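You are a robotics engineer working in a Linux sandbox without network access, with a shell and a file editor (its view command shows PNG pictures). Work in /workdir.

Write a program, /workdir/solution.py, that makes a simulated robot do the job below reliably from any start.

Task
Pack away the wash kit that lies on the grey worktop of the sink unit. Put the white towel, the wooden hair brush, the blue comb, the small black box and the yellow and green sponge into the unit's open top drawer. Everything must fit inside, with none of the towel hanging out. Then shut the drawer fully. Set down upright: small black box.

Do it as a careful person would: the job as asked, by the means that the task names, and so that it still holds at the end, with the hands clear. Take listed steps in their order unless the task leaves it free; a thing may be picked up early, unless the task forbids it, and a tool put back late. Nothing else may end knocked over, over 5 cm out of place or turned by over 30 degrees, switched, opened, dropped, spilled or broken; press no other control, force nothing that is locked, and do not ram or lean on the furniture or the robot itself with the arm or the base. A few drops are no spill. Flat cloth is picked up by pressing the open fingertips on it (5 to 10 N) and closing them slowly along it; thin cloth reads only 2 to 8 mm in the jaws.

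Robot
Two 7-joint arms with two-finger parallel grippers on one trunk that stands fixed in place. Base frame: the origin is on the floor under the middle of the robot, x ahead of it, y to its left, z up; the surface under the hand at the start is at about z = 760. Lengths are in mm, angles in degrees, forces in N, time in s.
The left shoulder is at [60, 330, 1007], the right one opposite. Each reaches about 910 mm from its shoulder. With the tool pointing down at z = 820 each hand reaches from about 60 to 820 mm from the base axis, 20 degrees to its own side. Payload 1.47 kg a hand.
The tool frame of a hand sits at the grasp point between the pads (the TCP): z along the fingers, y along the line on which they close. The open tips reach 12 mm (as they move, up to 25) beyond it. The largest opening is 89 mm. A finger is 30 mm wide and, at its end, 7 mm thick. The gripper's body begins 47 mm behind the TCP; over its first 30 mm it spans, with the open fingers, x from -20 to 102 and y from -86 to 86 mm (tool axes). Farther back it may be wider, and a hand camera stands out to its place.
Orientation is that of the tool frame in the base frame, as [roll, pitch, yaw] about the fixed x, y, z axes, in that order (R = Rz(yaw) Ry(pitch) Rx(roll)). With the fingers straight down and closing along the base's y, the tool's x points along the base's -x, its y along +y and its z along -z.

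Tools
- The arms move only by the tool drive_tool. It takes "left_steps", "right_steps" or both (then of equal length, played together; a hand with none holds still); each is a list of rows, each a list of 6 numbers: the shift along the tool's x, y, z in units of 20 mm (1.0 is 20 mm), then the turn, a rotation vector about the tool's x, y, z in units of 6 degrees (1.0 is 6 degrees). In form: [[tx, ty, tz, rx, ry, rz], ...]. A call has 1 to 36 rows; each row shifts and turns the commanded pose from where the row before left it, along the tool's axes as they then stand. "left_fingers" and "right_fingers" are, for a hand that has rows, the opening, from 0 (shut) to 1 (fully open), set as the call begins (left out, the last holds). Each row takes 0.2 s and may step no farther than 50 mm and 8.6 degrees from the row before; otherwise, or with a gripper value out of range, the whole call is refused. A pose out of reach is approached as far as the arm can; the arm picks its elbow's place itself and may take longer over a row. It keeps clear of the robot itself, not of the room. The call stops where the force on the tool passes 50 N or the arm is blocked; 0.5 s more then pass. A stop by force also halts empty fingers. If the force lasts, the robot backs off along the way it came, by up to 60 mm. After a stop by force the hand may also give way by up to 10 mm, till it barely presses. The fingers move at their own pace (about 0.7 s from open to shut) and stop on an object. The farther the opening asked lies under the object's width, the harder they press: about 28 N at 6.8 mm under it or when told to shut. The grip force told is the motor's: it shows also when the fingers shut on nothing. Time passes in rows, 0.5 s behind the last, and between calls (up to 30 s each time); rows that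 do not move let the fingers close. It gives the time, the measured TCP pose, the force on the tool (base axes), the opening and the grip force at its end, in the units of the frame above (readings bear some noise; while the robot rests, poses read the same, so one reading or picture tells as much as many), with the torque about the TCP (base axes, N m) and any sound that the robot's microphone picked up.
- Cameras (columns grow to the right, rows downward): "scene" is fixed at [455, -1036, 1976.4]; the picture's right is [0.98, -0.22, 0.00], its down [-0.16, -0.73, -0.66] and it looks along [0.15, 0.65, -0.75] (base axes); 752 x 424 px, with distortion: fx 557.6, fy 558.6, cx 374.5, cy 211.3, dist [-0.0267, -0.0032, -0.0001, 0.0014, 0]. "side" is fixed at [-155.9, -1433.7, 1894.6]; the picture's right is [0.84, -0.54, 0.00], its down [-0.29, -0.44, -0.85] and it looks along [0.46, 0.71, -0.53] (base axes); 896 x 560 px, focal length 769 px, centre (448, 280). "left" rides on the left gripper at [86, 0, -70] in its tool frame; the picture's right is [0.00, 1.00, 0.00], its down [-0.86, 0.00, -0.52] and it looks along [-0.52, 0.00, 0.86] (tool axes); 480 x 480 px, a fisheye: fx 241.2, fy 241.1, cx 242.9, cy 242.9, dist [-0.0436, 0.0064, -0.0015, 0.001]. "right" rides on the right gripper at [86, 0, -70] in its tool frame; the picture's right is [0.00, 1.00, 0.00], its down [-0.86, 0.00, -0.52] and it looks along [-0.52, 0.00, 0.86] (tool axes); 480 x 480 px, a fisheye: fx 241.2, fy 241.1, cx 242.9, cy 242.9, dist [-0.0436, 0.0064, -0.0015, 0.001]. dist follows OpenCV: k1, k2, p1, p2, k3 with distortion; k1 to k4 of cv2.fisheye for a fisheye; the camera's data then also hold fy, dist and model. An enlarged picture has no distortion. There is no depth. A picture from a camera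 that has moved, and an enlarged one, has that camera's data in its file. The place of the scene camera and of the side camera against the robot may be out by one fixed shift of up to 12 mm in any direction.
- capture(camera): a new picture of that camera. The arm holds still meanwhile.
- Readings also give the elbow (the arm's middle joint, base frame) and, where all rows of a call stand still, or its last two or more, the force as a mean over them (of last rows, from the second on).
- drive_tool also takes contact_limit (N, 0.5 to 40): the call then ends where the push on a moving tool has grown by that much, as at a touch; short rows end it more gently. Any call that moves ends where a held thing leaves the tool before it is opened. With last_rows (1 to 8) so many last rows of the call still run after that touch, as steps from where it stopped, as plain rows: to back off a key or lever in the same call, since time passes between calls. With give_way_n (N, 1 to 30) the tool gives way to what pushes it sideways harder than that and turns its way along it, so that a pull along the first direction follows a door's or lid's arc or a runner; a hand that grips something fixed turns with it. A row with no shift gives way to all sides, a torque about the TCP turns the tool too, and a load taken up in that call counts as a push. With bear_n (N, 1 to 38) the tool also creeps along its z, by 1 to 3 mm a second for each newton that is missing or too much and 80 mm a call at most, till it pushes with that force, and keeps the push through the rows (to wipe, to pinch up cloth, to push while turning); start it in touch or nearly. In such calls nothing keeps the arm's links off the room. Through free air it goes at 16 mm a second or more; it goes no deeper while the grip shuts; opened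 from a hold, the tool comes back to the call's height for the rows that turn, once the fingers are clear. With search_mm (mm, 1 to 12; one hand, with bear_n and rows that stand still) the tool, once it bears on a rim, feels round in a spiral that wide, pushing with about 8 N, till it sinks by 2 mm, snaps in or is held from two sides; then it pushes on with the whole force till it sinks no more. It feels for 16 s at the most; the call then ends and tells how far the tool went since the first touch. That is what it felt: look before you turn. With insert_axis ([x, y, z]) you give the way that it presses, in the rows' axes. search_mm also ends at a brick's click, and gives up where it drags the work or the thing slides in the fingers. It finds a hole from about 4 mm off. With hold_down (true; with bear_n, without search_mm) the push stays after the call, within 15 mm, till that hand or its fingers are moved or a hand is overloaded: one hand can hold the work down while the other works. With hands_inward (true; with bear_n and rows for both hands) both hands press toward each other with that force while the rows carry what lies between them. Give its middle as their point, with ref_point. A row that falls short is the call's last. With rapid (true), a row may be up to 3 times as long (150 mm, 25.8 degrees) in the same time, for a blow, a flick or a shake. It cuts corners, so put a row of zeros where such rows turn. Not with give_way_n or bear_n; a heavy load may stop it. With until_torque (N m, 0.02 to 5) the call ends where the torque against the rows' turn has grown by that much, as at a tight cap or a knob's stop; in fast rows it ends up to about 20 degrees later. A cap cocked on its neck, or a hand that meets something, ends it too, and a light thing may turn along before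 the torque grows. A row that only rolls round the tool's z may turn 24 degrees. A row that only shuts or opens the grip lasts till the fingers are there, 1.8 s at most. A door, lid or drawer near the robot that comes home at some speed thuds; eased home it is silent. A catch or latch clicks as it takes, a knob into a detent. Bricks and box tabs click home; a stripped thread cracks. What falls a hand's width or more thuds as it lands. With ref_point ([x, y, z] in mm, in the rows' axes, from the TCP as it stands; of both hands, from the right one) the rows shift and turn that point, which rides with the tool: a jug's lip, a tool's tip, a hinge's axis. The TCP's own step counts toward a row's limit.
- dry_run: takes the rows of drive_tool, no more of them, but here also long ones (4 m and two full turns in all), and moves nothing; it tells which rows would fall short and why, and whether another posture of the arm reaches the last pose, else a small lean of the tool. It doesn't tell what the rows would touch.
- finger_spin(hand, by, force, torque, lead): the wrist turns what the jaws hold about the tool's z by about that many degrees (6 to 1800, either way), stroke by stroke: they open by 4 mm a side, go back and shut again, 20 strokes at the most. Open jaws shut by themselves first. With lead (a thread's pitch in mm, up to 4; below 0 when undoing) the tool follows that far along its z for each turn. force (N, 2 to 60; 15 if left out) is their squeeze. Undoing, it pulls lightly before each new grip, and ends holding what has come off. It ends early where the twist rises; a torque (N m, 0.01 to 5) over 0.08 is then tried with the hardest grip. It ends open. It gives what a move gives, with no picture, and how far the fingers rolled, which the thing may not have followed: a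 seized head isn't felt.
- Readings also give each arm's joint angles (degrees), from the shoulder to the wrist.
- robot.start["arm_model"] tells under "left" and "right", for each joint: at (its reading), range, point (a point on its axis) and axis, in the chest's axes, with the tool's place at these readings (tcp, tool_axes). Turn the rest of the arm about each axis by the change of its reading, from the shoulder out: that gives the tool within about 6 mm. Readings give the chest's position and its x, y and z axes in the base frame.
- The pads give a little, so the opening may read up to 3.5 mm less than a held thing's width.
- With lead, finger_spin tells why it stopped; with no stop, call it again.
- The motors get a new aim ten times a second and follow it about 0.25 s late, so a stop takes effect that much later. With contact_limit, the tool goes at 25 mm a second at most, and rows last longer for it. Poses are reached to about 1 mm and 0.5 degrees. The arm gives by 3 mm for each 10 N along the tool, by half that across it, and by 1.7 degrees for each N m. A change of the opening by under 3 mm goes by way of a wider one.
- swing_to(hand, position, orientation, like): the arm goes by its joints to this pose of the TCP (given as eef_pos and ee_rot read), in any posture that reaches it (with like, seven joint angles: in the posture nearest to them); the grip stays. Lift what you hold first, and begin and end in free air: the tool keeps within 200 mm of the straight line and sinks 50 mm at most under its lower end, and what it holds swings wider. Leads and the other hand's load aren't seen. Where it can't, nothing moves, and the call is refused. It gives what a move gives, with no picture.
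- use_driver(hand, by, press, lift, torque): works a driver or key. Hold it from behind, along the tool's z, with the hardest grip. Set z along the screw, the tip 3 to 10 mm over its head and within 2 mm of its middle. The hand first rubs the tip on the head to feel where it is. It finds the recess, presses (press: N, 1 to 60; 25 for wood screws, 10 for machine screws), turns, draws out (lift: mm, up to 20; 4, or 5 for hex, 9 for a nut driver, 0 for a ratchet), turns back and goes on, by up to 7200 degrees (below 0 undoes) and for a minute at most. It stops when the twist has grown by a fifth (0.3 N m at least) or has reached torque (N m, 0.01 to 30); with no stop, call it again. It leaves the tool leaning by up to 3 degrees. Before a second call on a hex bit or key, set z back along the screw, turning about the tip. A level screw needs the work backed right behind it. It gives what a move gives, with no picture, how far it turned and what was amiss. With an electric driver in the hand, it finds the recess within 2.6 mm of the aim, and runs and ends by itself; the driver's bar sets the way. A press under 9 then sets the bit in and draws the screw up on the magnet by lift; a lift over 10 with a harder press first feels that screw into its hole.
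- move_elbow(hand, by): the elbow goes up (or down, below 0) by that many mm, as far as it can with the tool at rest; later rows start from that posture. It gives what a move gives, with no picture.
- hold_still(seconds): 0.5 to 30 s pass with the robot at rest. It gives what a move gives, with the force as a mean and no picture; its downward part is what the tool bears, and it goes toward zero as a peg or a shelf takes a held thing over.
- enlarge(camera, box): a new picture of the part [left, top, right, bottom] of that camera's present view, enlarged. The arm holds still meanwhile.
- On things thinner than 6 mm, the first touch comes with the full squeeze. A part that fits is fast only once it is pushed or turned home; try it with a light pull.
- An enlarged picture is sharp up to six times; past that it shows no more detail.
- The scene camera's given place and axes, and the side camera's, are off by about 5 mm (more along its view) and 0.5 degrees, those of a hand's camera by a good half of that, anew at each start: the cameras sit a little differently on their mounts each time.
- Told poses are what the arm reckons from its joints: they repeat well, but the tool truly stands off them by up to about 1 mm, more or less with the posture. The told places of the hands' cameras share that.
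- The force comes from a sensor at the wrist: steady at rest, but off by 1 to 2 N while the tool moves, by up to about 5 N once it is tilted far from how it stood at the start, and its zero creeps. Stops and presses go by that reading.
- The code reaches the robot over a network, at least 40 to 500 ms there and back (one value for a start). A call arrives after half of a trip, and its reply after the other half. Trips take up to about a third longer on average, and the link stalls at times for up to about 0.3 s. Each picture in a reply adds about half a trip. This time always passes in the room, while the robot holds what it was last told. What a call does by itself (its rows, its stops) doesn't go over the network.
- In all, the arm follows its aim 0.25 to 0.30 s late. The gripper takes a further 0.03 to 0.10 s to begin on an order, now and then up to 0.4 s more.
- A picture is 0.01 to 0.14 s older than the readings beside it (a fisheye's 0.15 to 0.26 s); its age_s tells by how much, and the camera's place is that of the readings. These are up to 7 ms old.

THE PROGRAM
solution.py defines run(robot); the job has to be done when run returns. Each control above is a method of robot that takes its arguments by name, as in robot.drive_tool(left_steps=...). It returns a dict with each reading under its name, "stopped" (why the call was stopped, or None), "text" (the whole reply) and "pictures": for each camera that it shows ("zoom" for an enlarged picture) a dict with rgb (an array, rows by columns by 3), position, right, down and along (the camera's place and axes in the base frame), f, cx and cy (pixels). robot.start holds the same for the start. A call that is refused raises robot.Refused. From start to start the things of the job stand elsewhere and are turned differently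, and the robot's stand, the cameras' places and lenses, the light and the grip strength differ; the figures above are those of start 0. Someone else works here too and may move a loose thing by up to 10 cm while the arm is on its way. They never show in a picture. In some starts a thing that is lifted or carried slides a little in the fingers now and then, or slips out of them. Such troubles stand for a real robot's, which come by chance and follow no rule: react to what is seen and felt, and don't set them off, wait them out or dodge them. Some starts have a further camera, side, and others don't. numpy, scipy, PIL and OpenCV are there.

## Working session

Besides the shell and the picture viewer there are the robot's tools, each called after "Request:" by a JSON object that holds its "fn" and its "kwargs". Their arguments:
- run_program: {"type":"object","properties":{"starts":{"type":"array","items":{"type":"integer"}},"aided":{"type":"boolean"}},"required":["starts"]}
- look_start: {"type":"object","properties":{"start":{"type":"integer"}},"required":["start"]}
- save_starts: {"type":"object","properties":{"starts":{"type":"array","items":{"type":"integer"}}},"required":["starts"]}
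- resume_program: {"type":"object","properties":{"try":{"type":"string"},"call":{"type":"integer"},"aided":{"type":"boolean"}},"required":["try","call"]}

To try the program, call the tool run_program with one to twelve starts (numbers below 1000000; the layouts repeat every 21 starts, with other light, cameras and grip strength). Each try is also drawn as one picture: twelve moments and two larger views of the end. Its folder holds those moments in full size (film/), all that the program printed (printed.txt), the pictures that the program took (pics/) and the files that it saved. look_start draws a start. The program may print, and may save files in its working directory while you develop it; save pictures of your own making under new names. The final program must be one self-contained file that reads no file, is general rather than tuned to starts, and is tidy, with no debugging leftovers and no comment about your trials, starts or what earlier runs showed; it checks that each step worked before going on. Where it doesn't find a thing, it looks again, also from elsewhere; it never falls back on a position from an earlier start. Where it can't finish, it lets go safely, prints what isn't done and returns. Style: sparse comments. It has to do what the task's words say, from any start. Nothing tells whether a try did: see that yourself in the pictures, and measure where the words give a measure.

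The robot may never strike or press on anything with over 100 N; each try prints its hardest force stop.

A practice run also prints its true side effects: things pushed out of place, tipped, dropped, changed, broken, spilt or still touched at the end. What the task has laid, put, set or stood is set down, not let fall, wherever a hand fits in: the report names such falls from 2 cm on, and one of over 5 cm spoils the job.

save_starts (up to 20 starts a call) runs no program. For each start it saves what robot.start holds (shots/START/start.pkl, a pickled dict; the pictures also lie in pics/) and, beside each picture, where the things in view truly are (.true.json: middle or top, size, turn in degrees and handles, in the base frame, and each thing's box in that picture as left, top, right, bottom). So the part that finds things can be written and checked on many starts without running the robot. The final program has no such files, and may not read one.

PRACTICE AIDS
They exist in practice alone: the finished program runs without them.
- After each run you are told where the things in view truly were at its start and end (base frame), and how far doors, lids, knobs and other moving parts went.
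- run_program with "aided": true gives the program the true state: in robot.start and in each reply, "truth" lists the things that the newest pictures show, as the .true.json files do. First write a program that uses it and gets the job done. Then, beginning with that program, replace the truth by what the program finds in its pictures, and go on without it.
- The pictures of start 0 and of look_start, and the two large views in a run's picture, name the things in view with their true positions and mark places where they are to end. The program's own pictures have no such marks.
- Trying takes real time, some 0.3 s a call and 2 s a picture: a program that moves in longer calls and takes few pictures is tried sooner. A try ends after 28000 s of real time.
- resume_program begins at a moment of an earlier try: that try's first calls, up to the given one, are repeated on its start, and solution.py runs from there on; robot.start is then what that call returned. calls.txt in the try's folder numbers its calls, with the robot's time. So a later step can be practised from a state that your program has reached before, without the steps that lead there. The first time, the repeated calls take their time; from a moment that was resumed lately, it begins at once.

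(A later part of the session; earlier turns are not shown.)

```bash
cd /workdir; sed -n 791,1130p solution.py
```

```text
        for y, z in [*np.linspace(joint, knuckle, 4), *np.linspace(knuckle, (48, -88), 3)[1:]]:
            rest.append((0, side * y, z, 10))
        rest += [(side * 7, y, -58, 11) for y in (-40, 40)]
        for z, depth in ((-57, 15), (-75, 17), (-95, 20), (-118, 23), (-142, 26)):
            rest += [(side * depth, y, z, 11) for y in (-41, -20, 0, 20, 41)]
    rest += [(0, y, z, 25) for y in (-27, 27) for z in (-85, -110, -135)]
    rest += [(-47, y, z, 10) for y in (-9, 9) for z in (-90, -101, -112)]
    rest += [(93, 0, -82, 19), (70, 0, -101, 8), (52, 0, -113, 8)]
    rest += [(0, 0, z, 42) for z in (-165, -200, -235, -265)] + [(0, 0, -165, 57)]
    return np.array(fingers), np.array(rest)


def block(low, high):
    return (*np.add(low, high) / 2, *np.subtract(high, low) / 2, 0, 0)


def gaps(points, blocks):
    """Distance, up to 100, from each point to the nearest block (centre, half size, yaw, rounding of its upright edges)."""
    nearest = np.full(points.shape[:-1], 100.0)
    low, high = points.reshape(-1, 3).min(0) - 100, points.reshape(-1, 3).max(0) + 100
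    for u, v, z, a, b, c, yaw, radius in blocks:
        extent = np.array([a, b, c] if yaw == 0 else [a + b, a + b, c])
        if np.any([u, v, z] + extent < low) or np.any([u, v, z] - extent > high):
            continue
        local = np.abs((points - [u, v, z]) @ turn_z(yaw)) - [a - radius, b - radius, c]
        x, y, up = np.moveaxis(local, -1, 0)
        flat = np.hypot(np.maximum(x, 0), np.maximum(y, 0)) + np.minimum(np.maximum(x, y), 0) - radius
        nearest = np.minimum(nearest, np.hypot(np.maximum(flat, 0), np.maximum(up, 0)) + np.minimum(np.maximum(flat, up), 0))
    return nearest


def in_space(poses, points):
    poses = np.atleast_2d(poses)
    return poses[:, None, :3] + np.einsum("nij,kj->nki", tool_axes(poses), points[:, :3])


def between(start, end, step, turn):
    """Evenly spaced poses after `start`, up to `end`."""
    change = np.subtract(end, start)
    count = int(max(np.linalg.norm(change[:3]) / step, np.linalg.norm(change[3:]) / turn)) + 1
    return start + np.outer(np.arange(1, count + 1) / count, change)


def along(waypoints, step=18.0, turn=8.0):
    return np.vstack([waypoints[0], *(between(a, b, step, turn) for a, b in zip(waypoints, waypoints[1:]))])


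def rows_for(poses):
    axes = tool_axes(poses)
    shifts = np.einsum("nji,nj->ni", axes[:-1], np.diff(poses[:, :3], axis=0))
    turns = Rotation.from_matrix(np.swapaxes(axes[:-1], 1, 2) @ axes[1:]).as_rotvec(degrees=True)
    return np.c_[shifts / 20, turns / 6].tolist()


class Arms:
    """The robot's arms and hand cameras, addressed in the unit's frame."""

    def __init__(self, robot):
        self.robot, self.reading = robot, robot.start
        self.unit, self.aim, self.elbow_play = None, {}, 20.0

    def set_unit(self, unit):
        self.unit = unit
        self.aim = {hand: self.measured(hand) for hand in SHOULDER}

    def shoulder(self, hand):
        return self.unit.point(SHOULDER[hand])

    def azimuth(self, hand, place):
        return wrap(bearing(np.asarray(place)[..., :2] - self.shoulder(hand)[:2]) + self.unit.yaw) - self.unit.yaw

    def unwound(self, hand, poses):
        """The same poses with the yaw that twists the wrist least."""
        poses = np.array(poses, float)
        azimuth = self.azimuth(hand, poses)
        poses[..., 3] = azimuth + wrap(poses[..., 3] - azimuth)
        return poses

    def measured(self, hand):
        roll, pitch, yaw = self.reading[hand + "_ee_rot"]
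        place = self.unit.point(self.reading[hand + "_eef_pos"])
        twist = self.reading[hand + "_joint angles"][6] * (1 if hand == "left" else -1)
        near = self.azimuth(hand, place) + twist
        return np.r_[place, near + wrap(yaw - self.unit.yaw - near), -pitch, wrap(roll - 180)]

    def width(self, hand):
        return self.reading[hand + "_gripper_width"]

    def force(self, hand):
        return np.array(self.reading[hand + "_contact_force"]) @ turn_z(self.unit.yaw)

    def wrist(self, hand, poses):
        poses = np.atleast_2d(poses)
        down = tool_axes(poses)[..., 2]
        behind = poses[:, :3] - WRIST_BACK * down
        inward = self.shoulder(hand) - behind
        inward -= down * np.sum(inward * down, 1)[:, None]
        inward /= np.linalg.norm(inward, axis=1)[:, None] + 1e-9
        return behind + WRIST_ASIDE * inward, inward, np.cross(inward, down)

    def stretch(self, hand, poses):
        return np.linalg.norm(self.wrist(hand, poses)[0] - self.shoulder(hand), axis=1)

    def forearm_axes(self, hand, wrist):
        """With the elbow up: the way from the wrist back to the shoulder, its upward normal, and the forearm's angle to it."""
        back = self.shoulder(hand) - wrist
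        span = np.linalg.norm(back, axis=1)[:, None]
        up = [0, 0, 1] - back * back[:, 2:] / span ** 2
        angle = np.arccos(((span ** 2 + FOREARM ** 2 - UPPER_ARM ** 2) / (2 * span * FOREARM)).clip(0, 1))
        return back / span, up / (np.linalg.norm(up, axis=1)[:, None] + 1e-9), angle

    def reaches(self, hand, poses, slack=0.0):
        """Whether the arm gets to each pose without winding up its wrist."""
        poses = np.atleast_2d(poses)
        stretch, twist = self.stretch(hand, poses), np.abs(poses[:, 3] - self.azimuth(hand, poses))
        return (stretch > REACH_MIN - 4 * slack) & (stretch < REACH_MAX + slack) & (twist < 135 + 12 * slack)

    def wrist_bent(self, hand, poses, least):
        """Whether the hand points at least this far below the forearm's line; a straight wrist may flip over."""
        down = tool_axes(poses)[..., 2]
        back, up, angle = self.forearm_axes(hand, self.wrist(hand, poses)[0])
        angle = angle + np.radians(12.5)
        straight = -np.sum(down * (back * np.cos(angle) + up * np.sin(angle)), 1)
        upward = np.sum(down * (up * np.cos(angle) - back * np.sin(angle)), 1)
        return (straight < np.cos(np.radians(least))) & (upward < 0.5 * np.sqrt(1 - straight.clip(-1, 1) ** 2))

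    def forearm(self, hand, poses):
        """Spheres round the wrist and the forearm."""
        wrist, inward, aside = self.wrist(hand, poses)
        back, up, angle = self.forearm_axes(hand, wrist)
        way = back * np.cos(angle) + 0.7 * up * np.sin(angle)
        return np.stack([wrist - 38 * inward, wrist + 40 * aside, wrist - 40 * aside]
                        + [wrist + d * way for d in (0, 70, 140, 210, 280)], 1), 50.0

    def drive(self, hand, rows, width=None, **options):
        if width is not None:
            options[hand + "_fingers"] = float(np.clip(width / OPEN, 0, 1))
        self.reading = self.robot.drive_tool(**{hand + "_steps": rows}, **options)
        return self.reading["stopped"]

    def move(self, hand, waypoints, step=42.0, width=None, **options):
        """Go through the waypoints with a short rest at each; gives the reason for a stop, or None."""
        poses = [self.aim[hand]]
        for waypoint in waypoints:
            poses += [*between(poses[-1], waypoint, step, 7.5), np.array(waypoint, float)]
        stopped = None
        for first in range(0, len(poses) - 1, 36):
            stopped = self.drive(hand, rows_for(np.array(poses[first:first + 37])), width, **options)
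            width = None
            if stopped:
                break
        now = self.measured(hand)
        now[3] = poses[-1][3] + wrap(now[3] - poses[-1][3]) if not stopped else now[3]
        arrived = not stopped and np.all(np.abs(now - poses[-1]) < [2.5, 2.5, 2.5, 1.2, 1.2, 1.2])
        self.aim[hand] = poses[-1] if arrived else now
        return stopped

    def go(self, hand, waypoints, **options):
        """A move through free air, which has to arrive."""
        for _ in range(2):
            stopped = self.move(hand, waypoints, **options)
            miss = np.abs(self.aim[hand] - waypoints[-1])
            if stopped or miss.max() > 25:
                raise Trouble(stopped or "the arm fell short")
            if not miss.any():
                return
            waypoints, options = waypoints[-1:], {}

    def fingers(self, hand, width, rows=1, **options):
        stopped = self.drive(hand, [[0.0] * 6] * rows, width, **options)
        if options:
            self.aim[hand] = self.measured(hand)
        return stopped

    def tidy_posture(self, hand):
        """Keep the elbow up and the wrist unflipped, so that the joints stay far from their ends."""
        joints, pose = self.reading[hand + "_joint angles"], self.aim[hand]
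        if abs(joints[2]) > 95 or abs(joints[4]) > 135 or joints[5] < 0:
            inward, yaw = -heading(self.azimuth(hand, pose)), self.azimuth(hand, (0, 0)) + self.unit.yaw
            ways = ([raised(pose, 40), np.r_[pose[:2] + d * inward, max(pose[2], 1160), pose[3:]]] for d in (0, 80, 160))
            way = next((way for way in ways if self.feasible(hand, way)), None)
            if way:
                self.go(hand, way)
                home, first = np.r_[SHOULDER[hand][:2] + 440 * heading(yaw), 1200], yaw if hand == "right" else -yaw
                with contextlib.suppress(self.robot.Refused):
                    self.reading = self.robot.swing_to(hand=hand, position=home.tolist(), orientation=[180, 0, float(yaw)],
                                                       like=[float(first), 5, 0, 85, 0, 85, 0])
                self.aim[hand] = self.measured(hand)
        elif abs(joints[2]) > self.elbow_play:
            with contextlib.suppress(self.robot.Refused):
                self.reading = self.robot.move_elbow(hand=hand, by=150)
            self.aim[hand] = self.measured(hand)
            self.elbow_play = max(abs(self.reading[hand + "_joint angles"][2]) + 8, 30)

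    def feasible(self, hand, waypoints):
        poses = along([self.aim[hand], *waypoints], 200, 30)
        try:
            return "short" not in self.robot.dry_run(**{hand + "_steps": rows_for(poses)})["text"]
        except self.robot.Refused:
            return False

    def picture(self, camera, box=None):
        reply = self.robot.capture(camera=camera) if box is None else self.robot.enlarge(camera=camera, box=box)
        picture = reply["pictures"][camera if box is None else "zoom"]
        return View(picture, camera, self.width(camera)) if camera in SHOULDER else View(picture)


SLOTS = {"brush": (-200, -50), "box": (-200, 100), "comb": (-112, -52), "sponge": (-112, 94)}
TOWEL, PINCH_OPENING, RELEASE, SKIM = (332.0, 175.0), 62.0, 13.0, 12.0


def tip_drop(width, tilt):
    """How far the fingertips' lowest corner lies under the TCP."""
    return tip_reach(width) * np.cos(np.radians(tilt)) + 15 * np.abs(np.sin(np.radians(tilt)))


def column(place, radius, low, high):
    return (*place[:2], (low + high) / 2, radius, radius, (high - low) / 2, 0, radius)


def holds(thing, flip):
    """Ways to take a thing: turn of the hand, offset along the jaws, width in the jaws, tips' height, cost."""
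    length, width, tall = thing.size
    if flip:
        return [(turn, 4 * np.sign(flip) * np.cos(np.radians(turn)), width, 3, 0) for turn in (0, 180)]
    if thing.name == "box":
        return [(turn, shift, length if turn % 180 else width, height, 2 * abs(shift) + height)
                for turn in (0, 90, 180, 270) for shift in (0, -8, 8) for height in (6, 14)]
    options = {"brush": [(-10, width, 8, 0), (12, width, 8, 10), (-72, HANDLE_WIDTH, 8, 14), (-100, HANDLE_WIDTH, 8, 40)],
               "comb": [(shift, width, 0, abs(shift) ** 2 / 90) for shift in (0, -25, 25, -50, 50)],
               "sponge": [(shift, width, tall - 27, abs(shift) / 2) for shift in (0, -20, 20)]}[thing.name]
    if thing.name == "comb" and thing.overhangs:
        along, across = heading(thing.yaw)
        options.append((-(thing.place[0] + 24 + 40 * abs(across)) / along, width, -14, -100))
    return [(turn, *option) for turn in (0, 180) for option in options]


@dataclass
class Move:
    """How a hand comes from `hover` to `grasp`, and carries the thing, `held` square in its jaws, along `path` to `goal`."""
    hand: str
    hover: np.ndarray
    grasp: np.ndarray
    opening: float
    width: float
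    depth: float = 0.0
    held: Thing = None
    path: list = None
    goal: Thing = None


class Planner:
    """What is known of the room, and moves that keep clear of it."""

    def __init__(self, arms):
        self.arms, self.things = arms, {}
        self.jug, self.heap, self.box_up = None, np.zeros((0, 2)), np.array([0.0, 0.0, 1.0])

    def toppled(self, thing):
        return thing.name == "box" and (not thing.stands or self.box_up is not None and self.box_up[2] < -0.5)

    def stowed(self, thing):
        return thing.in_drawer and not self.toppled(thing)

    @property
    def hands(self):
        return sorted(SHOULDER, key=lambda hand: np.linalg.norm(self.arms.shoulder(hand)[:2] - (100, 50)))

    def surfaces(self):
        unit = self.arms.unit
        return [block(*unit.worktop()[0]), block((PANEL_IN - unit.pull, -WALL_OUT, 730), (INNER_BACK - unit.pull, WALL_OUT, FLOOR))]

    def jug_blocks(self):
        if self.jug is None:
            return []
        u, v = self.jug
        return [column(self.jug, (JUG_FOOT + JUG_RIM) / 2 + 5, TOP, TOP + JUG_HEIGHT / 2),
                column((u + 3, v), JUG_RIM + 8, TOP + JUG_HEIGHT / 2, TOP + JUG_HEIGHT + 4),
                block((u - JUG_HANDLE - 5, v - 17, TOP + 20), (u, v + 17, TOP + JUG_HEIGHT))]

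    def obstacles(self, skip=()):
        unit = self.arms.unit
        blocks = [block(*part) for part in unit.drawer()]
        blocks += [block((TOP_BACK, -900, 0), (900, TOP_LEFT, 2500)), block((0, PANEL_HALF + 40, 0), (TOP_BACK, TOP_LEFT, TOP_UNDER)),
                   block((300, 500, TOP), (TOP_BACK, 780, 1300)), column(unit.point((0, 0, 0)), 45, 0, 2000)]
        blocks += [column(self.arms.shoulder(hand), 75, 0, 1070) for hand in SHOULDER]
        return blocks + self.jug_blocks() + [part for thing in self.things.values() if thing.name not in skip for part in thing.blocks()]

    def finger_gap(self, poses, width, blocks):
        fingers = hand_spheres(round(width))[0]
        return (gaps(in_space(poses, fingers), blocks) - fingers[:, 3]).min(1)

    def body_gap(self, hand, poses, width, blocks):
        rest = hand_spheres(round(width))[1]
        forearm, radius = self.arms.forearm(hand, poses)
        points = np.concatenate([in_space(poses, rest), forearm], 1)
        return (gaps(points, blocks) - np.r_[rest[:, 3], [radius] * forearm.shape[1]]).min(1)

    def gap(self, hand, poses, width, blocks):
        return np.minimum(self.finger_gap(poses, width, blocks), self.body_gap(hand, poses, width, blocks))

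    def free(self, hand, waypoints, width, margin=14.0):
        """Whether the empty hand can follow the waypoints while it takes this opening; their ends may lie nearer to things."""
        poses = along(waypoints)
        if not self.arms.reaches(hand, poses[1:], 4).all():
            return False
        ramp = 4.0 * np.arange(len(poses)) - 1
        for opening in (width, self.arms.width(hand)):
            gap = self.gap(hand, poses, opening, self.obstacles() + self.surfaces())
            least = np.clip(min(gap[0], gap[-1]) - 1, 5, margin)
            if np.any(gap < np.minimum(gap[0] + ramp, gap[-1] + ramp[::-1]).clip(None, least)):
                return False
        return True

    def route(self, hand, goal, width):
        """Waypoints for the empty hand to the goal, or None."""
        start, shoulder = self.arms.aim[hand], self.arms.shoulder(hand)

        def level(pose, z):
            return raised(pose, max(z - pose[2], 0))

        def drawn_in(pose):
            way = pose[:2] - shoulder[:2]
            place = shoulder[:2] + way * np.clip(np.linalg.norm(way), 400, 540) / np.linalg.norm(way)
            return np.r_[place, np.clip(pose[2], 1090, 1200), pose[3], np.clip(pose[4], 0, 20), 0]

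        options = [[]]
        for z in (max(start[2], goal[2]), 1010, 1090):
            options += [[level(start, z)], [level(goal, z)], [level(start, z), level(goal, z)]]
        middle = drawn_in((start + goal) / 2)
        for via in ([drawn_in(start)], [drawn_in(goal)], [drawn_in(start), drawn_in(goal)], [drawn_in(start), middle, drawn_in(goal)]):
            options += [via, [level(start, 990), *via], [*via, level(goal, 990)], [level(start, 990), *via, level(goal, 990)]]
        for via in options:
            if self.free(hand, [start, *via, goal], width) and self.arms.feasible(hand, [*via, goal]):
                return [*via, goal]
        return None

    def park(self, hand):
        place = self.arms.unit.point(np.add(SHOULDER[hand], (250, np.sign(SHOULDER[hand][1]) * 230, 170)))
        return np.r_[place, self.arms.azimuth(hand, place), 0, 0]
```

```bash
cd /workdir; sed -n 1131,1480p solution.py
```

```text
    def viewpoints(self, hand, target, distance, turn=0.0):
        """Poses from which the hand's camera looks at the target, the best first."""
        blocks = self.obstacles() + self.surfaces()
        for lean, off in itertools.product((0, 10, -10, 20, -20, 30, 40), (turn, turn / 2, 0)):
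            yaw = self.arms.azimuth(hand, target) + off
            pose = np.r_[target, yaw, CAMERA_LEAN + lean, 0]
            pose[:3] -= distance * np.r_[np.sin(np.radians(lean)) * heading(yaw), -np.cos(np.radians(lean))]
            pose[:3] -= tool_axes(pose) @ CAMERA_PLACE
            if self.arms.reaches(hand, pose, -5)[0] and self.gap(hand, pose, OPEN, blocks)[0] > 25:
                yield pose

    def label_views(self, hand, box, normal):
        """Poses from which the hand's camera sees the side of the box that has this normal, the best first."""
        blocks = self.obstacles() + self.surfaces()
        foot = box.world(np.array([0, 0, 6])) + 19 * normal
        for slope, distance in itertools.product((1.3, 1.9, 2.8), (220, 290, 360)):
            way = (normal + [0, 0, slope]) / np.hypot(1, slope)
            if gaps(foot + np.outer(np.arange(0, 200, 6), way), blocks).min() > 0:
                poses = np.array([np.r_[foot + distance * way, self.arms.azimuth(hand, foot) + off, tilt, 0]
                                  for off in (0, -30, 30, -60, 60, -90, 90) for tilt in (20, 35, 5, 50, -10, -25)])
                poses[:, :3] -= tool_axes(poses) @ CAMERA_PLACE
                right, down, ahead = (-way @ tool_axes(poses) @ CAMERA_AXES.T).T
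                past_fingers = down < np.where(np.abs(right) < 0.12, 0.25, -0.05)
                usable = past_fingers & (ahead > 0.72) & self.arms.reaches(hand, poses, -5)
                yield from (pose for pose in poses[usable] if self.gap(hand, pose, OPEN, blocks)[0] > 20)

    @staticmethod
    def hovers(poses, back=55.0, up=45.0):
        hovers = np.array(poses, float)
        hovers[..., :3] += [0, 0, up] - back * tool_axes(poses)[..., 2]
        return hovers

    def lifted(self, hand, pose, by):
        """The pose raised, and drawn toward the shoulder as far as the arm's reach asks."""
        inward = -heading(self.arms.azimuth(hand, pose))
        options = raised(pose, by) + np.outer([0, 10, 20, 35], np.r_[inward, 0, 0, 0, 0])
        return options[np.argmax(self.arms.reaches(hand, options))]

    def withdrawn(self, hand, pose, width):
        """Where the open hand goes after letting go: up if it can, else back from the worktop's edge."""
        by, blocks = 100 if pose[2] < TOP + 60 else 30, self.surfaces()[:1]
        options = [self.lifted(hand, pose - [back, 0, 0, 0, 0, 0], by * share) for share in (1, 0.5) for back in (0, 40, 80)]
        return max(options, key=lambda end: min(self.gap(hand, np.linspace(pose, end, 6)[1:], width, blocks).min(), 5))

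    def grasps(self, hand, thing, skews, tilts, flip):
        """Grasps that are in reach and clear of the rest, the best first."""
        rows = np.array([(*hold, skew, tilt) for hold in holds(thing, flip) for skew in skews for tilt in tilts])
        turn, shift, width, height, cost, skew, tilt = rows.T
        places = thing.world(np.c_[(shift * heading(turn % 180)).T, 0 * shift])
        poses = np.c_[places, thing.yaw + turn + skew, tilt, 0 * tilt]
        pad = [(-np.clip(t, -12, 12), 0, tip_reach(w)) if thing.name == "comb" else (0, 0, tip_reach(w) - 12)
               for t, w in zip(tilt, width)]
        poses[:, :2] -= np.einsum("nij,nj->ni", tool_axes(poses), pad)[:, :2]
        poses[:, 2] += height + [tip_drop(w, t) for w, t in zip(width, tilt)]
        poses = self.arms.unwound(hand, poses)
        hovers = self.hovers(poses)
        cost = cost + np.abs(tilt) + 2 * np.abs(skew) + np.abs(poses[:, 3] - self.arms.azimuth(hand, poses)) / 12
        cost += np.maximum(self.arms.stretch(hand, hovers) - REACH_MAX + 15, 0) / 2
        usable = np.flatnonzero(self.arms.reaches(hand, poses) & self.arms.reaches(hand, hovers))
        others, queue = self.obstacles((thing.name,)), [(cost[k], k, None) for k in usable]
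        heapq.heapify(queue)
        while queue:
            price, k, move = heapq.heappop(queue)
            if move:
                yield move
                continue
            way = np.linspace(poses[k], hovers[k], 6)
            for spare, least in ((26, 6), (15, 6), (11, 2))[:2 + thing.in_drawer]:
                opening = min(width[k] + spare + abs(skew[k]) * 0.6 + skew[k] ** 2 / 150, OPEN)
                gap = min(self.finger_gap(way, opening, others).min() + 2, self.finger_gap(way, opening, thing.blocks()).min() + 4,
                          *[self.body_gap(hand, way, w, others + self.surfaces()).min() for w in (opening, width[k])],
                          self.body_gap(hand, way, width[k], thing.blocks()).min() + 3,
                          self.finger_gap(way, opening, self.surfaces()).min() + 2 if height[k] < 0 else 100)
                if gap > least:
                    price += max(14 - gap, 0) + (26 - spare) / 2 + 15 * (6 - least) + max(35 - self.gap(hand, way, opening, self.jug_blocks()).min(), 0)
                    yaw = thing.yaw + skew[k]
                    held = thing.moved(places[k, :2] - shift[k] * heading(yaw + turn[k] % 180), yaw, thing.base)
                    heapq.heappush(queue, (price, k, Move(hand, hovers[k], poses[k], opening, width[k], max(-height[k], 0), held)))
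                    break

    def neighbours(self, thing, in_drawer):
        """What the thing must keep clear of; the sponge may lie on the comb."""
        return self.obstacles((thing.name, "comb") if thing.name == "sponge" and in_drawer else (thing.name,))

    def spots(self, thing, region):
        """Free places for the thing, as rows of u, v, yaw and cost, the best first."""
        pull, yaws = self.arms.unit.pull, range(0, 360, 30)
        if region == "drawer":
            home = np.add(SLOTS[thing.name], (350 - pull, 0))
            us, vs = home[0] + np.arange(-120, 121, 10), home[1] + np.arange(-240, 241, 10)
            us, vs = us[(us > INNER_FRONT - pull) & (us < -40)], vs[np.abs(vs) < WALL_IN]
        elif region == "edge":
            home, us, vs, yaws = np.array([28, np.clip(thing.place[1], -40, 40)]), [28], np.arange(-130, 131, 10), (0, 180)
        else:
            home, us, vs = np.array([75, 20]), np.arange(75, 300, 25), np.arange(-130, 300, 25)
        spots = np.array(list(itertools.product(us, vs, yaws, [0])), float)
        spots[:, 3] = np.linalg.norm(spots[:, :2] - home, axis=1)
        footprint = thing.footprint()
        middle = (footprint.min(0) + footprint.max(0)) / 2
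        poses = np.c_[spots[:, :2], np.full(len(spots), (FLOOR if region == "drawer" else TOP) + 2), spots[:, 2], 0 * spots[:, :2]]
        points = in_space(poses, footprint - middle)
        spots[:, :2] = in_space(poses, -middle[None])[:, 0, :2]
        margin = gaps(points, self.neighbours(thing, region == "drawer")).min(1)
        if region == "drawer":
            good = (margin > 9) & (points[..., 0].max(1) < -15)
            spots[:, 3] += 400 * (gaps(points, self.obstacles((thing.name,))) < 3).mean(1)
            if len(self.heap):
                covered = (cKDTree(self.heap).query(points[..., :2], distance_upper_bound=8)[0] < 8).mean(1)
                spots[:, 3] += covered * (2000 if thing.name == "box" else 150)
        elif region == "edge":
            good = margin > 25
        else:
            good = (margin > 35) & (points[..., 0].min(1) > 25) & (points[..., 1].min(1) > TOP_RIGHT + 25)
            good &= points[..., 1].max(1) < SINK_RIM[1] - 15
        spots = spots[good]
        return spots[np.argsort(spots[:, 3])]

    def carry(self, move, spots, base, limit, flip):
        """Fill in the way from the grasp to a spot that costs at most `limit` more than the best; `flip` tips the thing by a quarter turn."""
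        hand, thing, arms = move.hand, move.held, self.arms
        size = thing.size[::-1] if flip else thing.size
        centre = (thing.world(np.array([0, 0, thing.size[2] / 2])) - move.grasp[:3]) @ tool_axes(move.grasp)
        poses = np.tile(move.grasp, (len(spots), 1))
        poses[:, 3] += spots[:, 2] - thing.yaw
        poses[:, 4] += flip
        poses[:, :3] = np.c_[spots[:, :2], np.full(len(spots), base + size[2] / 2 + move.depth)] - tool_axes(poses) @ centre
        poses = arms.unwound(hand, poses)
        twist = np.abs(poses[:, 3] - arms.azimuth(hand, poses))
        cost = spots[:, 3] + (np.abs(wrap(poses[:, 3] - 90, 180)) if base == FLOOR else twist)
        usable = (cost < cost.min() + limit) & arms.reaches(hand, poses) & arms.reaches(hand, raised(poses, TOP + 40 - base))
        usable &= arms.wrist_bent(hand, poses, 30)
        cost += (np.abs(poses[:, 3] - move.grasp[3]) + twist) / 12
        if base == TOP:
            usable &= arms.reaches(hand, poses * [1, 1, 1, 1, 0.1, 0] + [0, 0, 100, 0, 0, 0])
        others, surfaces, opening = self.neighbours(thing, base == FLOOR), self.surfaces(), min(move.width + RELEASE, OPEN)

        def has_room(k):
            way = np.linspace(poses[k], raised(poses[k], TOP + 40 - base), 7)
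            return (self.finger_gap(way[:3], opening, others).min() > 5 and self.finger_gap(way[0], move.width, surfaces)[0] > -0.5
                    and self.body_gap(hand, way, opening, others + surfaces).min() > 7)

        for k in itertools.islice(filter(has_room, sorted(np.flatnonzero(usable), key=lambda k: cost[k])[:150]), 4):
            for path in self.carry_paths(move, poses[k], base, flip):
                if self.carries(move, along(path[:-1])):
                    return replace(move, path=path, goal=Thing(thing.name, spots[k, :2], spots[k, 2], base, size))
        return None

    def carries(self, move, poses):
        """Whether the hand and its load keep clear of everything at these poses."""
        thing = move.held
        outline = np.vstack([thing.footprint() + [0, 0, z] for z in (0, thing.size[2])])
        load = in_space(poses, (thing.world(outline) - move.grasp[:3]) @ tool_axes(move.grasp))
        blocks = self.obstacles((thing.name,)) + self.surfaces()
        low = load[load[..., 2] < FLOOR + 35]
        if len(low) and len(self.heap) and cKDTree(self.heap).query(low[:, :2])[0].min() < 8:
            return False
        if not (self.arms.reaches(move.hand, poses, 3).all() and self.arms.wrist_bent(move.hand, poses, 22).all()):
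            return False
        room = np.minimum(gaps(load, blocks).min(1), self.gap(move.hand, poses, move.width, blocks) + 2)
        rising = (np.linalg.norm(poses[:, :2] - move.grasp[:2], axis=1) < 12) & thing.in_drawer
        return np.all(room > np.where(rising, np.clip(room[0] - 0.5, -4, 6), 6))

    def carry_paths(self, move, goal, base, flip):
        """Ways from the grasp to the goal: low ones first, and into or out of the drawer only over the worktop's front edge."""
        thing = move.held
        heights = [thing.base + SKIM, FLOOR + 52] if thing.in_drawer and base == FLOOR else [] if flip else [TOP + SKIM, TOP + 42]
        backs, sideways = ((0, 50, 100), (0,)) if thing.in_drawer else ((0,), (0, -60, 60, -120, 120))
        for height, back, aside, share in itertools.product(heights + [TOP + 65], backs, sideways, (0.5, 1, 0)):
            height += move.depth
            clear = raised(move.grasp, min(FLOOR + 52, height) - thing.base)
            path = [clear, clear - [back, 0, 0, 0, 0, 0]] if thing.in_drawer else []
            start = self.lifted(move.hand, move.grasp - [back, 0, 0, 0, 0, 0], height - thing.base)
            end = raised(goal, height - base - move.depth)
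            via = start + share * (end - start)
            via[:3] = (start[:3] + end[:3]) / 2
            if (base == FLOOR) != thing.in_drawer:
                outer = start if base == FLOOR else end
                via[:2] = min(outer[0], 70), np.clip(outer[1], -90, 90)
            detour = (start + via) / 2 if base == FLOOR else via
            detour[:2] += aside * heading(bearing(via - start) + 90)
            if aside and (self.arms.unit.support(detour) != TOP or detour[0] < 30):
                continue
            path += [start, *[detour] * bool(aside), via]
            endings = [[end]]
            if base == FLOOR and height > TOP:
                above = raised(goal, 38 if len(self.things) == len(SIZES) else PANEL_TOP + 12 - FLOOR)
                endings = [[np.r_[u, end[1:]], above] for u in (-80, -115) if u > end[0] + 20] + [[end, above]]
            for ending in endings:
                way = [*path, *ending, goal]
                yield [pose for pose, last in zip(way, [move.grasp] + way) if np.abs(pose - last).max() > 1]

    def moves(self, thing, may_shift):
        """Moves into the drawer or, where that helps and is allowed, to a handier place on the worktop; the best first."""
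        leaning, skews = range(-35, 76, 5), (0, -10, 10, -20, 20) + (-35, 35, -50, 50) * (thing.name == "brush")
        fetch = [("worktop", skews, leaning, np.inf, 0)] * may_shift
        if self.toppled(thing):
            stages = [("worktop", (0,), (55, 50), np.inf, -90), ("worktop", (0,), (-35, -40), np.inf, 90),
                      *[("ready to tip", skews, leaning, np.inf, 0)] * may_shift, *fetch]
        else:
            stages = [("drawer", (0,), range(-10, 21, 5), 45, 0), *fetch * (not thing.in_drawer), ("drawer", (0,), leaning, np.inf, 0)]
            if thing.name == "box" and self.box_up is None and thing.in_drawer:
                stages = fetch + stages  # its label is easier to read on the worktop
            elif thing.name == "comb" and may_shift and not thing.in_drawer:
                stages = stages[::2] if thing.overhangs else [("edge", skews, leaning, np.inf, 0), *fetch, *stages[::2]]
        spots = {region: self.spots(thing, region) for region in {stage[0] for stage in stages}}
        for hand, (region, skews, tilts, limit, flip) in itertools.product(self.hands, stages):
            places = spots[region]
            if region == "ready to tip":
                foot = bearing(-self.box_up) - thing.yaw if self.box_up is not None and not thing.stands else 0
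                places = places[np.abs(np.abs(wrap(places[:, 2] + foot - self.arms.azimuth(hand, places))) - 52) < 24]
            elif region == "worktop" and not flip:
                gain = np.linalg.norm(thing.place - (75, 20)) - np.linalg.norm(places[:, :2] - (75, 20), axis=1)
                places = places[(gain > 30) | (np.abs(wrap(places[:, 2] - thing.yaw, 180)) > 40) | thing.in_drawer]
            for grasp in itertools.islice(self.grasps(hand, thing, skews, tilts, flip), 10 * bool(len(places))):
                if not flip or self.box_up is None or flip * heading(grasp.grasp[3]) @ self.box_up[:2] > -45:
                    if move := self.carry(grasp, places, FLOOR if region == "drawer" else TOP, limit, flip):
                        yield move

    def pinches(self, hand, points, base):
        """Pinches of the towel that covers these points, each with its way to the drawer, the best first."""
        arms, tree = self.arms, cKDTree(points)
        rim = cv2.convexHull(np.float32(points))[:, 0]
        places = points[np.unique(np.round(points / 12), axis=0, return_index=True)[1]]
        hang = np.linalg.norm(places[:, None] - rim, axis=2).max(1)
        if len(places) * 12 ** 2 < 0.85 * np.prod(TOWEL):
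            hang = np.minimum(hang + np.hypot(*TOWEL) / 2, TOWEL[0])
        k, off, tilt = np.array(list(itertools.product(range(len(places)), (0, -25, 25, -90, 90), range(0, 31, 5)))).T
        poses = np.c_[places[k], base + 4 + tip_drop(PINCH_OPENING, tilt), arms.azimuth(hand, places[k]) + off, tilt, 0 * tilt]
        poses[:, :2] -= (tool_axes(poses) @ [-8, 0, tip_reach(PINCH_OPENING)])[:, :2]
        pads = plane_grid([-24, 0, 22], np.array([-1, 0, 1]) * (PINCH_OPENING / 2 + 16), tip_reach(PINCH_OPENING)).reshape(-1, 3)
        outside = (tree.query(in_space(poses, pads)[..., :2], distance_upper_bound=4)[0] > 4).sum(1)
        hovers = self.hovers(poses)
        cost = hang[k] + 5 * tilt + np.abs(off) / 3 + 80 * outside + np.maximum(arms.stretch(hand, hovers) - REACH_MAX + 15, 0)
        usable = np.flatnonzero(arms.reaches(hand, poses) & arms.reaches(hand, hovers) & (outside < 5))
        others = self.obstacles()
        for i in sorted(usable, key=lambda i: cost[i])[:400]:
            way = np.linspace(poses[i], hovers[i], 5)
            if min(self.gap(hand, way, width, others).min() for width in (PINCH_OPENING, 5)) > 8:
                path = self.towel_path(hand, poses[i], hang[k[i]])
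                if path:
                    yield Move(hand, hovers[i], poses[i], PINCH_OPENING, 5.0, path=path)

    def towel_path(self, hand, pinch, hang):
        """Up until the towel hangs free, over the drawer, and down into its rear."""
        arms, blocks = self.arms, self.obstacles() + self.surfaces()
        height, front = TOP + hang + 55, INNER_FRONT - arms.unit.pull
        inward = -heading(arms.azimuth(hand, pinch))
        tops = [np.r_[pinch[:2] + shift * inward, height, pinch[3], tilt, 0]
                for shift in (0, 30, 60, 100) for tilt in np.arange(pinch[4], 61, 5)]
        for top in [top for top in tops if arms.reaches(hand, top, -4)[0]][:2]:
            for yaw, tilt in itertools.product((0, -20, 20), (30, 20, 10)):
                yaw = arms.unwound(hand, [0, 0, 0, yaw, 0, 0])[3]
                low = np.array([front * 0.42, 0, FLOOR + 150, yaw, tilt, 0])
                end = np.array([front * 0.25, 0, FLOOR + 52, yaw, 35, 0])
                path = [self.lifted(hand, pinch, 50), top, raised(low, height - low[2]), low, end]
                poses = along(path)
                if arms.reaches(hand, poses, 2).all() and self.gap(hand, poses, 44, blocks).min() > 7:
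                    return path
        return None

    def tuck(self, hand, place, opening):
        """A stroke of the fingertips just over the drawer's floor, from `place` to the worktop's edge."""
        blocks = self.obstacles()
        for inward, yaw, (depth, lean), tilt in itertools.product((0, 15, 30, 50), (0, -20, 20), ((-8, 50), (-45, 35)), (25, 10, 0, -15)):
            v, yaw = place[1] - np.sign(place[1]) * inward, self.arms.unwound(hand, [0, 0, 0, yaw, 0, 0])[3]
            way = np.linspace([place[0], v, 0, yaw, tilt, 0], [depth, v, 0, yaw, lean, 0], 7)
            way[:, :2] -= (tool_axes(way) @ [15, 0, tip_reach(opening)])[:, :2]
            way[:, 2] = FLOOR + 3 + tip_drop(opening, way[:, 4])
            above, back = raised(way[0], 150), raised(way[-1] - [70, 0, 0, 0, 15, 0], 60)
            poses = along([above, *way, back])
            if self.arms.reaches(hand, poses).all() and self.gap(hand, poses, opening, blocks + self.surfaces()[:1]).min() > 6:
                return above, way, back
        return None

    def pushes(self, hand):
        """Poses with the shut fingertips on the drawer's front, and how far each can push it, the best first."""
        arms, pull = self.arms, self.arms.unit.pull
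        rows = np.array(list(itertools.product((0,), (-165, -140, 0, 140, 165), (790, 825, 858), range(0, 360, 30),
                                               range(0, 76, 15), range(-75, 76, 15))), float)
        ahead = tool_axes(rows)[..., 2]
        rows = rows[(ahead[:, 0] > 0.4) & (ahead[:, 2] < -0.2) & ((rows[:, 1] != 0) | (rows[:, 2] > 830))]
        fingers = hand_spheres(0)[0]
        rows[:, 0] = PANEL_OUT - pull - (in_space(rows, fingers)[..., 0] + fingers[:, 3]).max(1)
        rows = arms.unwound(hand, rows)
        strokes = np.linspace(-30, pull + 8, 12)
        reach = np.array([arms.reaches(hand, rows + [stroke, 0, 0, 0, 0, 0], -4) for stroke in strokes]).cumprod(0).sum(0)
        twist = np.abs(rows[:, 3] - arms.azimuth(hand, rows + [pull / 2, 0, 0, 0, 0, 0]))
        cost = twist / 3 + rows[:, 4] / 2 + np.abs(rows[:, 5]) + np.abs(rows[:, 1]) / 20
        drawer, fixed = self.obstacles()[:5], self.obstacles()[5:] + self.surfaces()[:1]
        found = []
        for k in sorted(np.flatnonzero(reach > 6), key=lambda k: cost[k]):
            if self.body_gap(hand, rows[k], 0, drawer)[0] > 10 and self.finger_gap(rows[k], 0, drawer[1:])[0] > 8:
                way = rows[k] + np.outer(strokes[:reach[k]], [1, 0, 0, 0, 0, 0])
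                count = np.cumprod(self.gap(hand, way, 0, fixed) > np.interp(strokes[:reach[k]], [pull - 60, pull + 8], [30, 2])).sum()
                if count == len(strokes) or count > 6 and pull > 200:
                    found.append((cost[k] - 6 * count, rows[k], strokes[count - 1]))
        return [(pose, stroke) for _, pose, stroke in sorted(found, key=lambda entry: entry[0])]


NAMES = {"towel": "the towel", "brush": "the hair brush", "comb": "the comb", "box": "the black box", "sponge": "the sponge"}
DRAWER_ZOOM = [110, 110, 370, 370]


def repeats(places, thing):
    return sum(np.linalg.norm(place - thing.place) < 8 for place in places)


class Job:
    def __init__(self, robot):
        self.arms = Arms(robot)
        self.plan = Planner(self.arms)
        self.hand, self.load = None, None
        self.packed, self.fallen, self.touched, self.shut = set(), set(), False, False
        self.towel, self.empty_drawer = np.zeros((0, 2)), None
        self.label_sought, self.label_misses = None, 0

    def use(self, hand):
        if self.hand not in (None, hand):
            self.park(self.hand)
        self.hand = hand
        self.arms.tidy_posture(hand)

    def reach(self, hand, pose, width=OPEN, then=()):
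        """Bring the empty hand to the pose, provided that the arm can go on from there through `then`."""
        self.use(hand)
        there = np.abs(self.arms.aim[hand] - pose).max() < 0.5 and abs(self.arms.width(hand) - width) < 3
        route = [pose] if there else self.plan.route(hand, pose, width)
        if not route or len(then) and not self.arms.feasible(hand, [*route, *then]):
            return False
        if not there:
            self.arms.go(hand, route, width=width)
        return True

    def park(self, hand):
        route = self.plan.route(hand, self.plan.park(hand), self.arms.width(hand))
        if not route:
            raise Trouble(f"no way to draw back the {hand} arm")
        self.arms.go(hand, route)

    def look_from(self, target, distance, turn=0.0, zoom=None):
        for hand in self.plan.hands:
            for pose in itertools.islice(self.plan.viewpoints(hand, np.array(target, float), distance, turn), 4):
                if self.reach(hand, pose):
                    return self.arms.picture(hand, zoom)
        raise Trouble("no place to look from")

    def scene(self, view, drawer_play=80):
        view = view.placed(self.arms.unit)
        if view.hand:
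```

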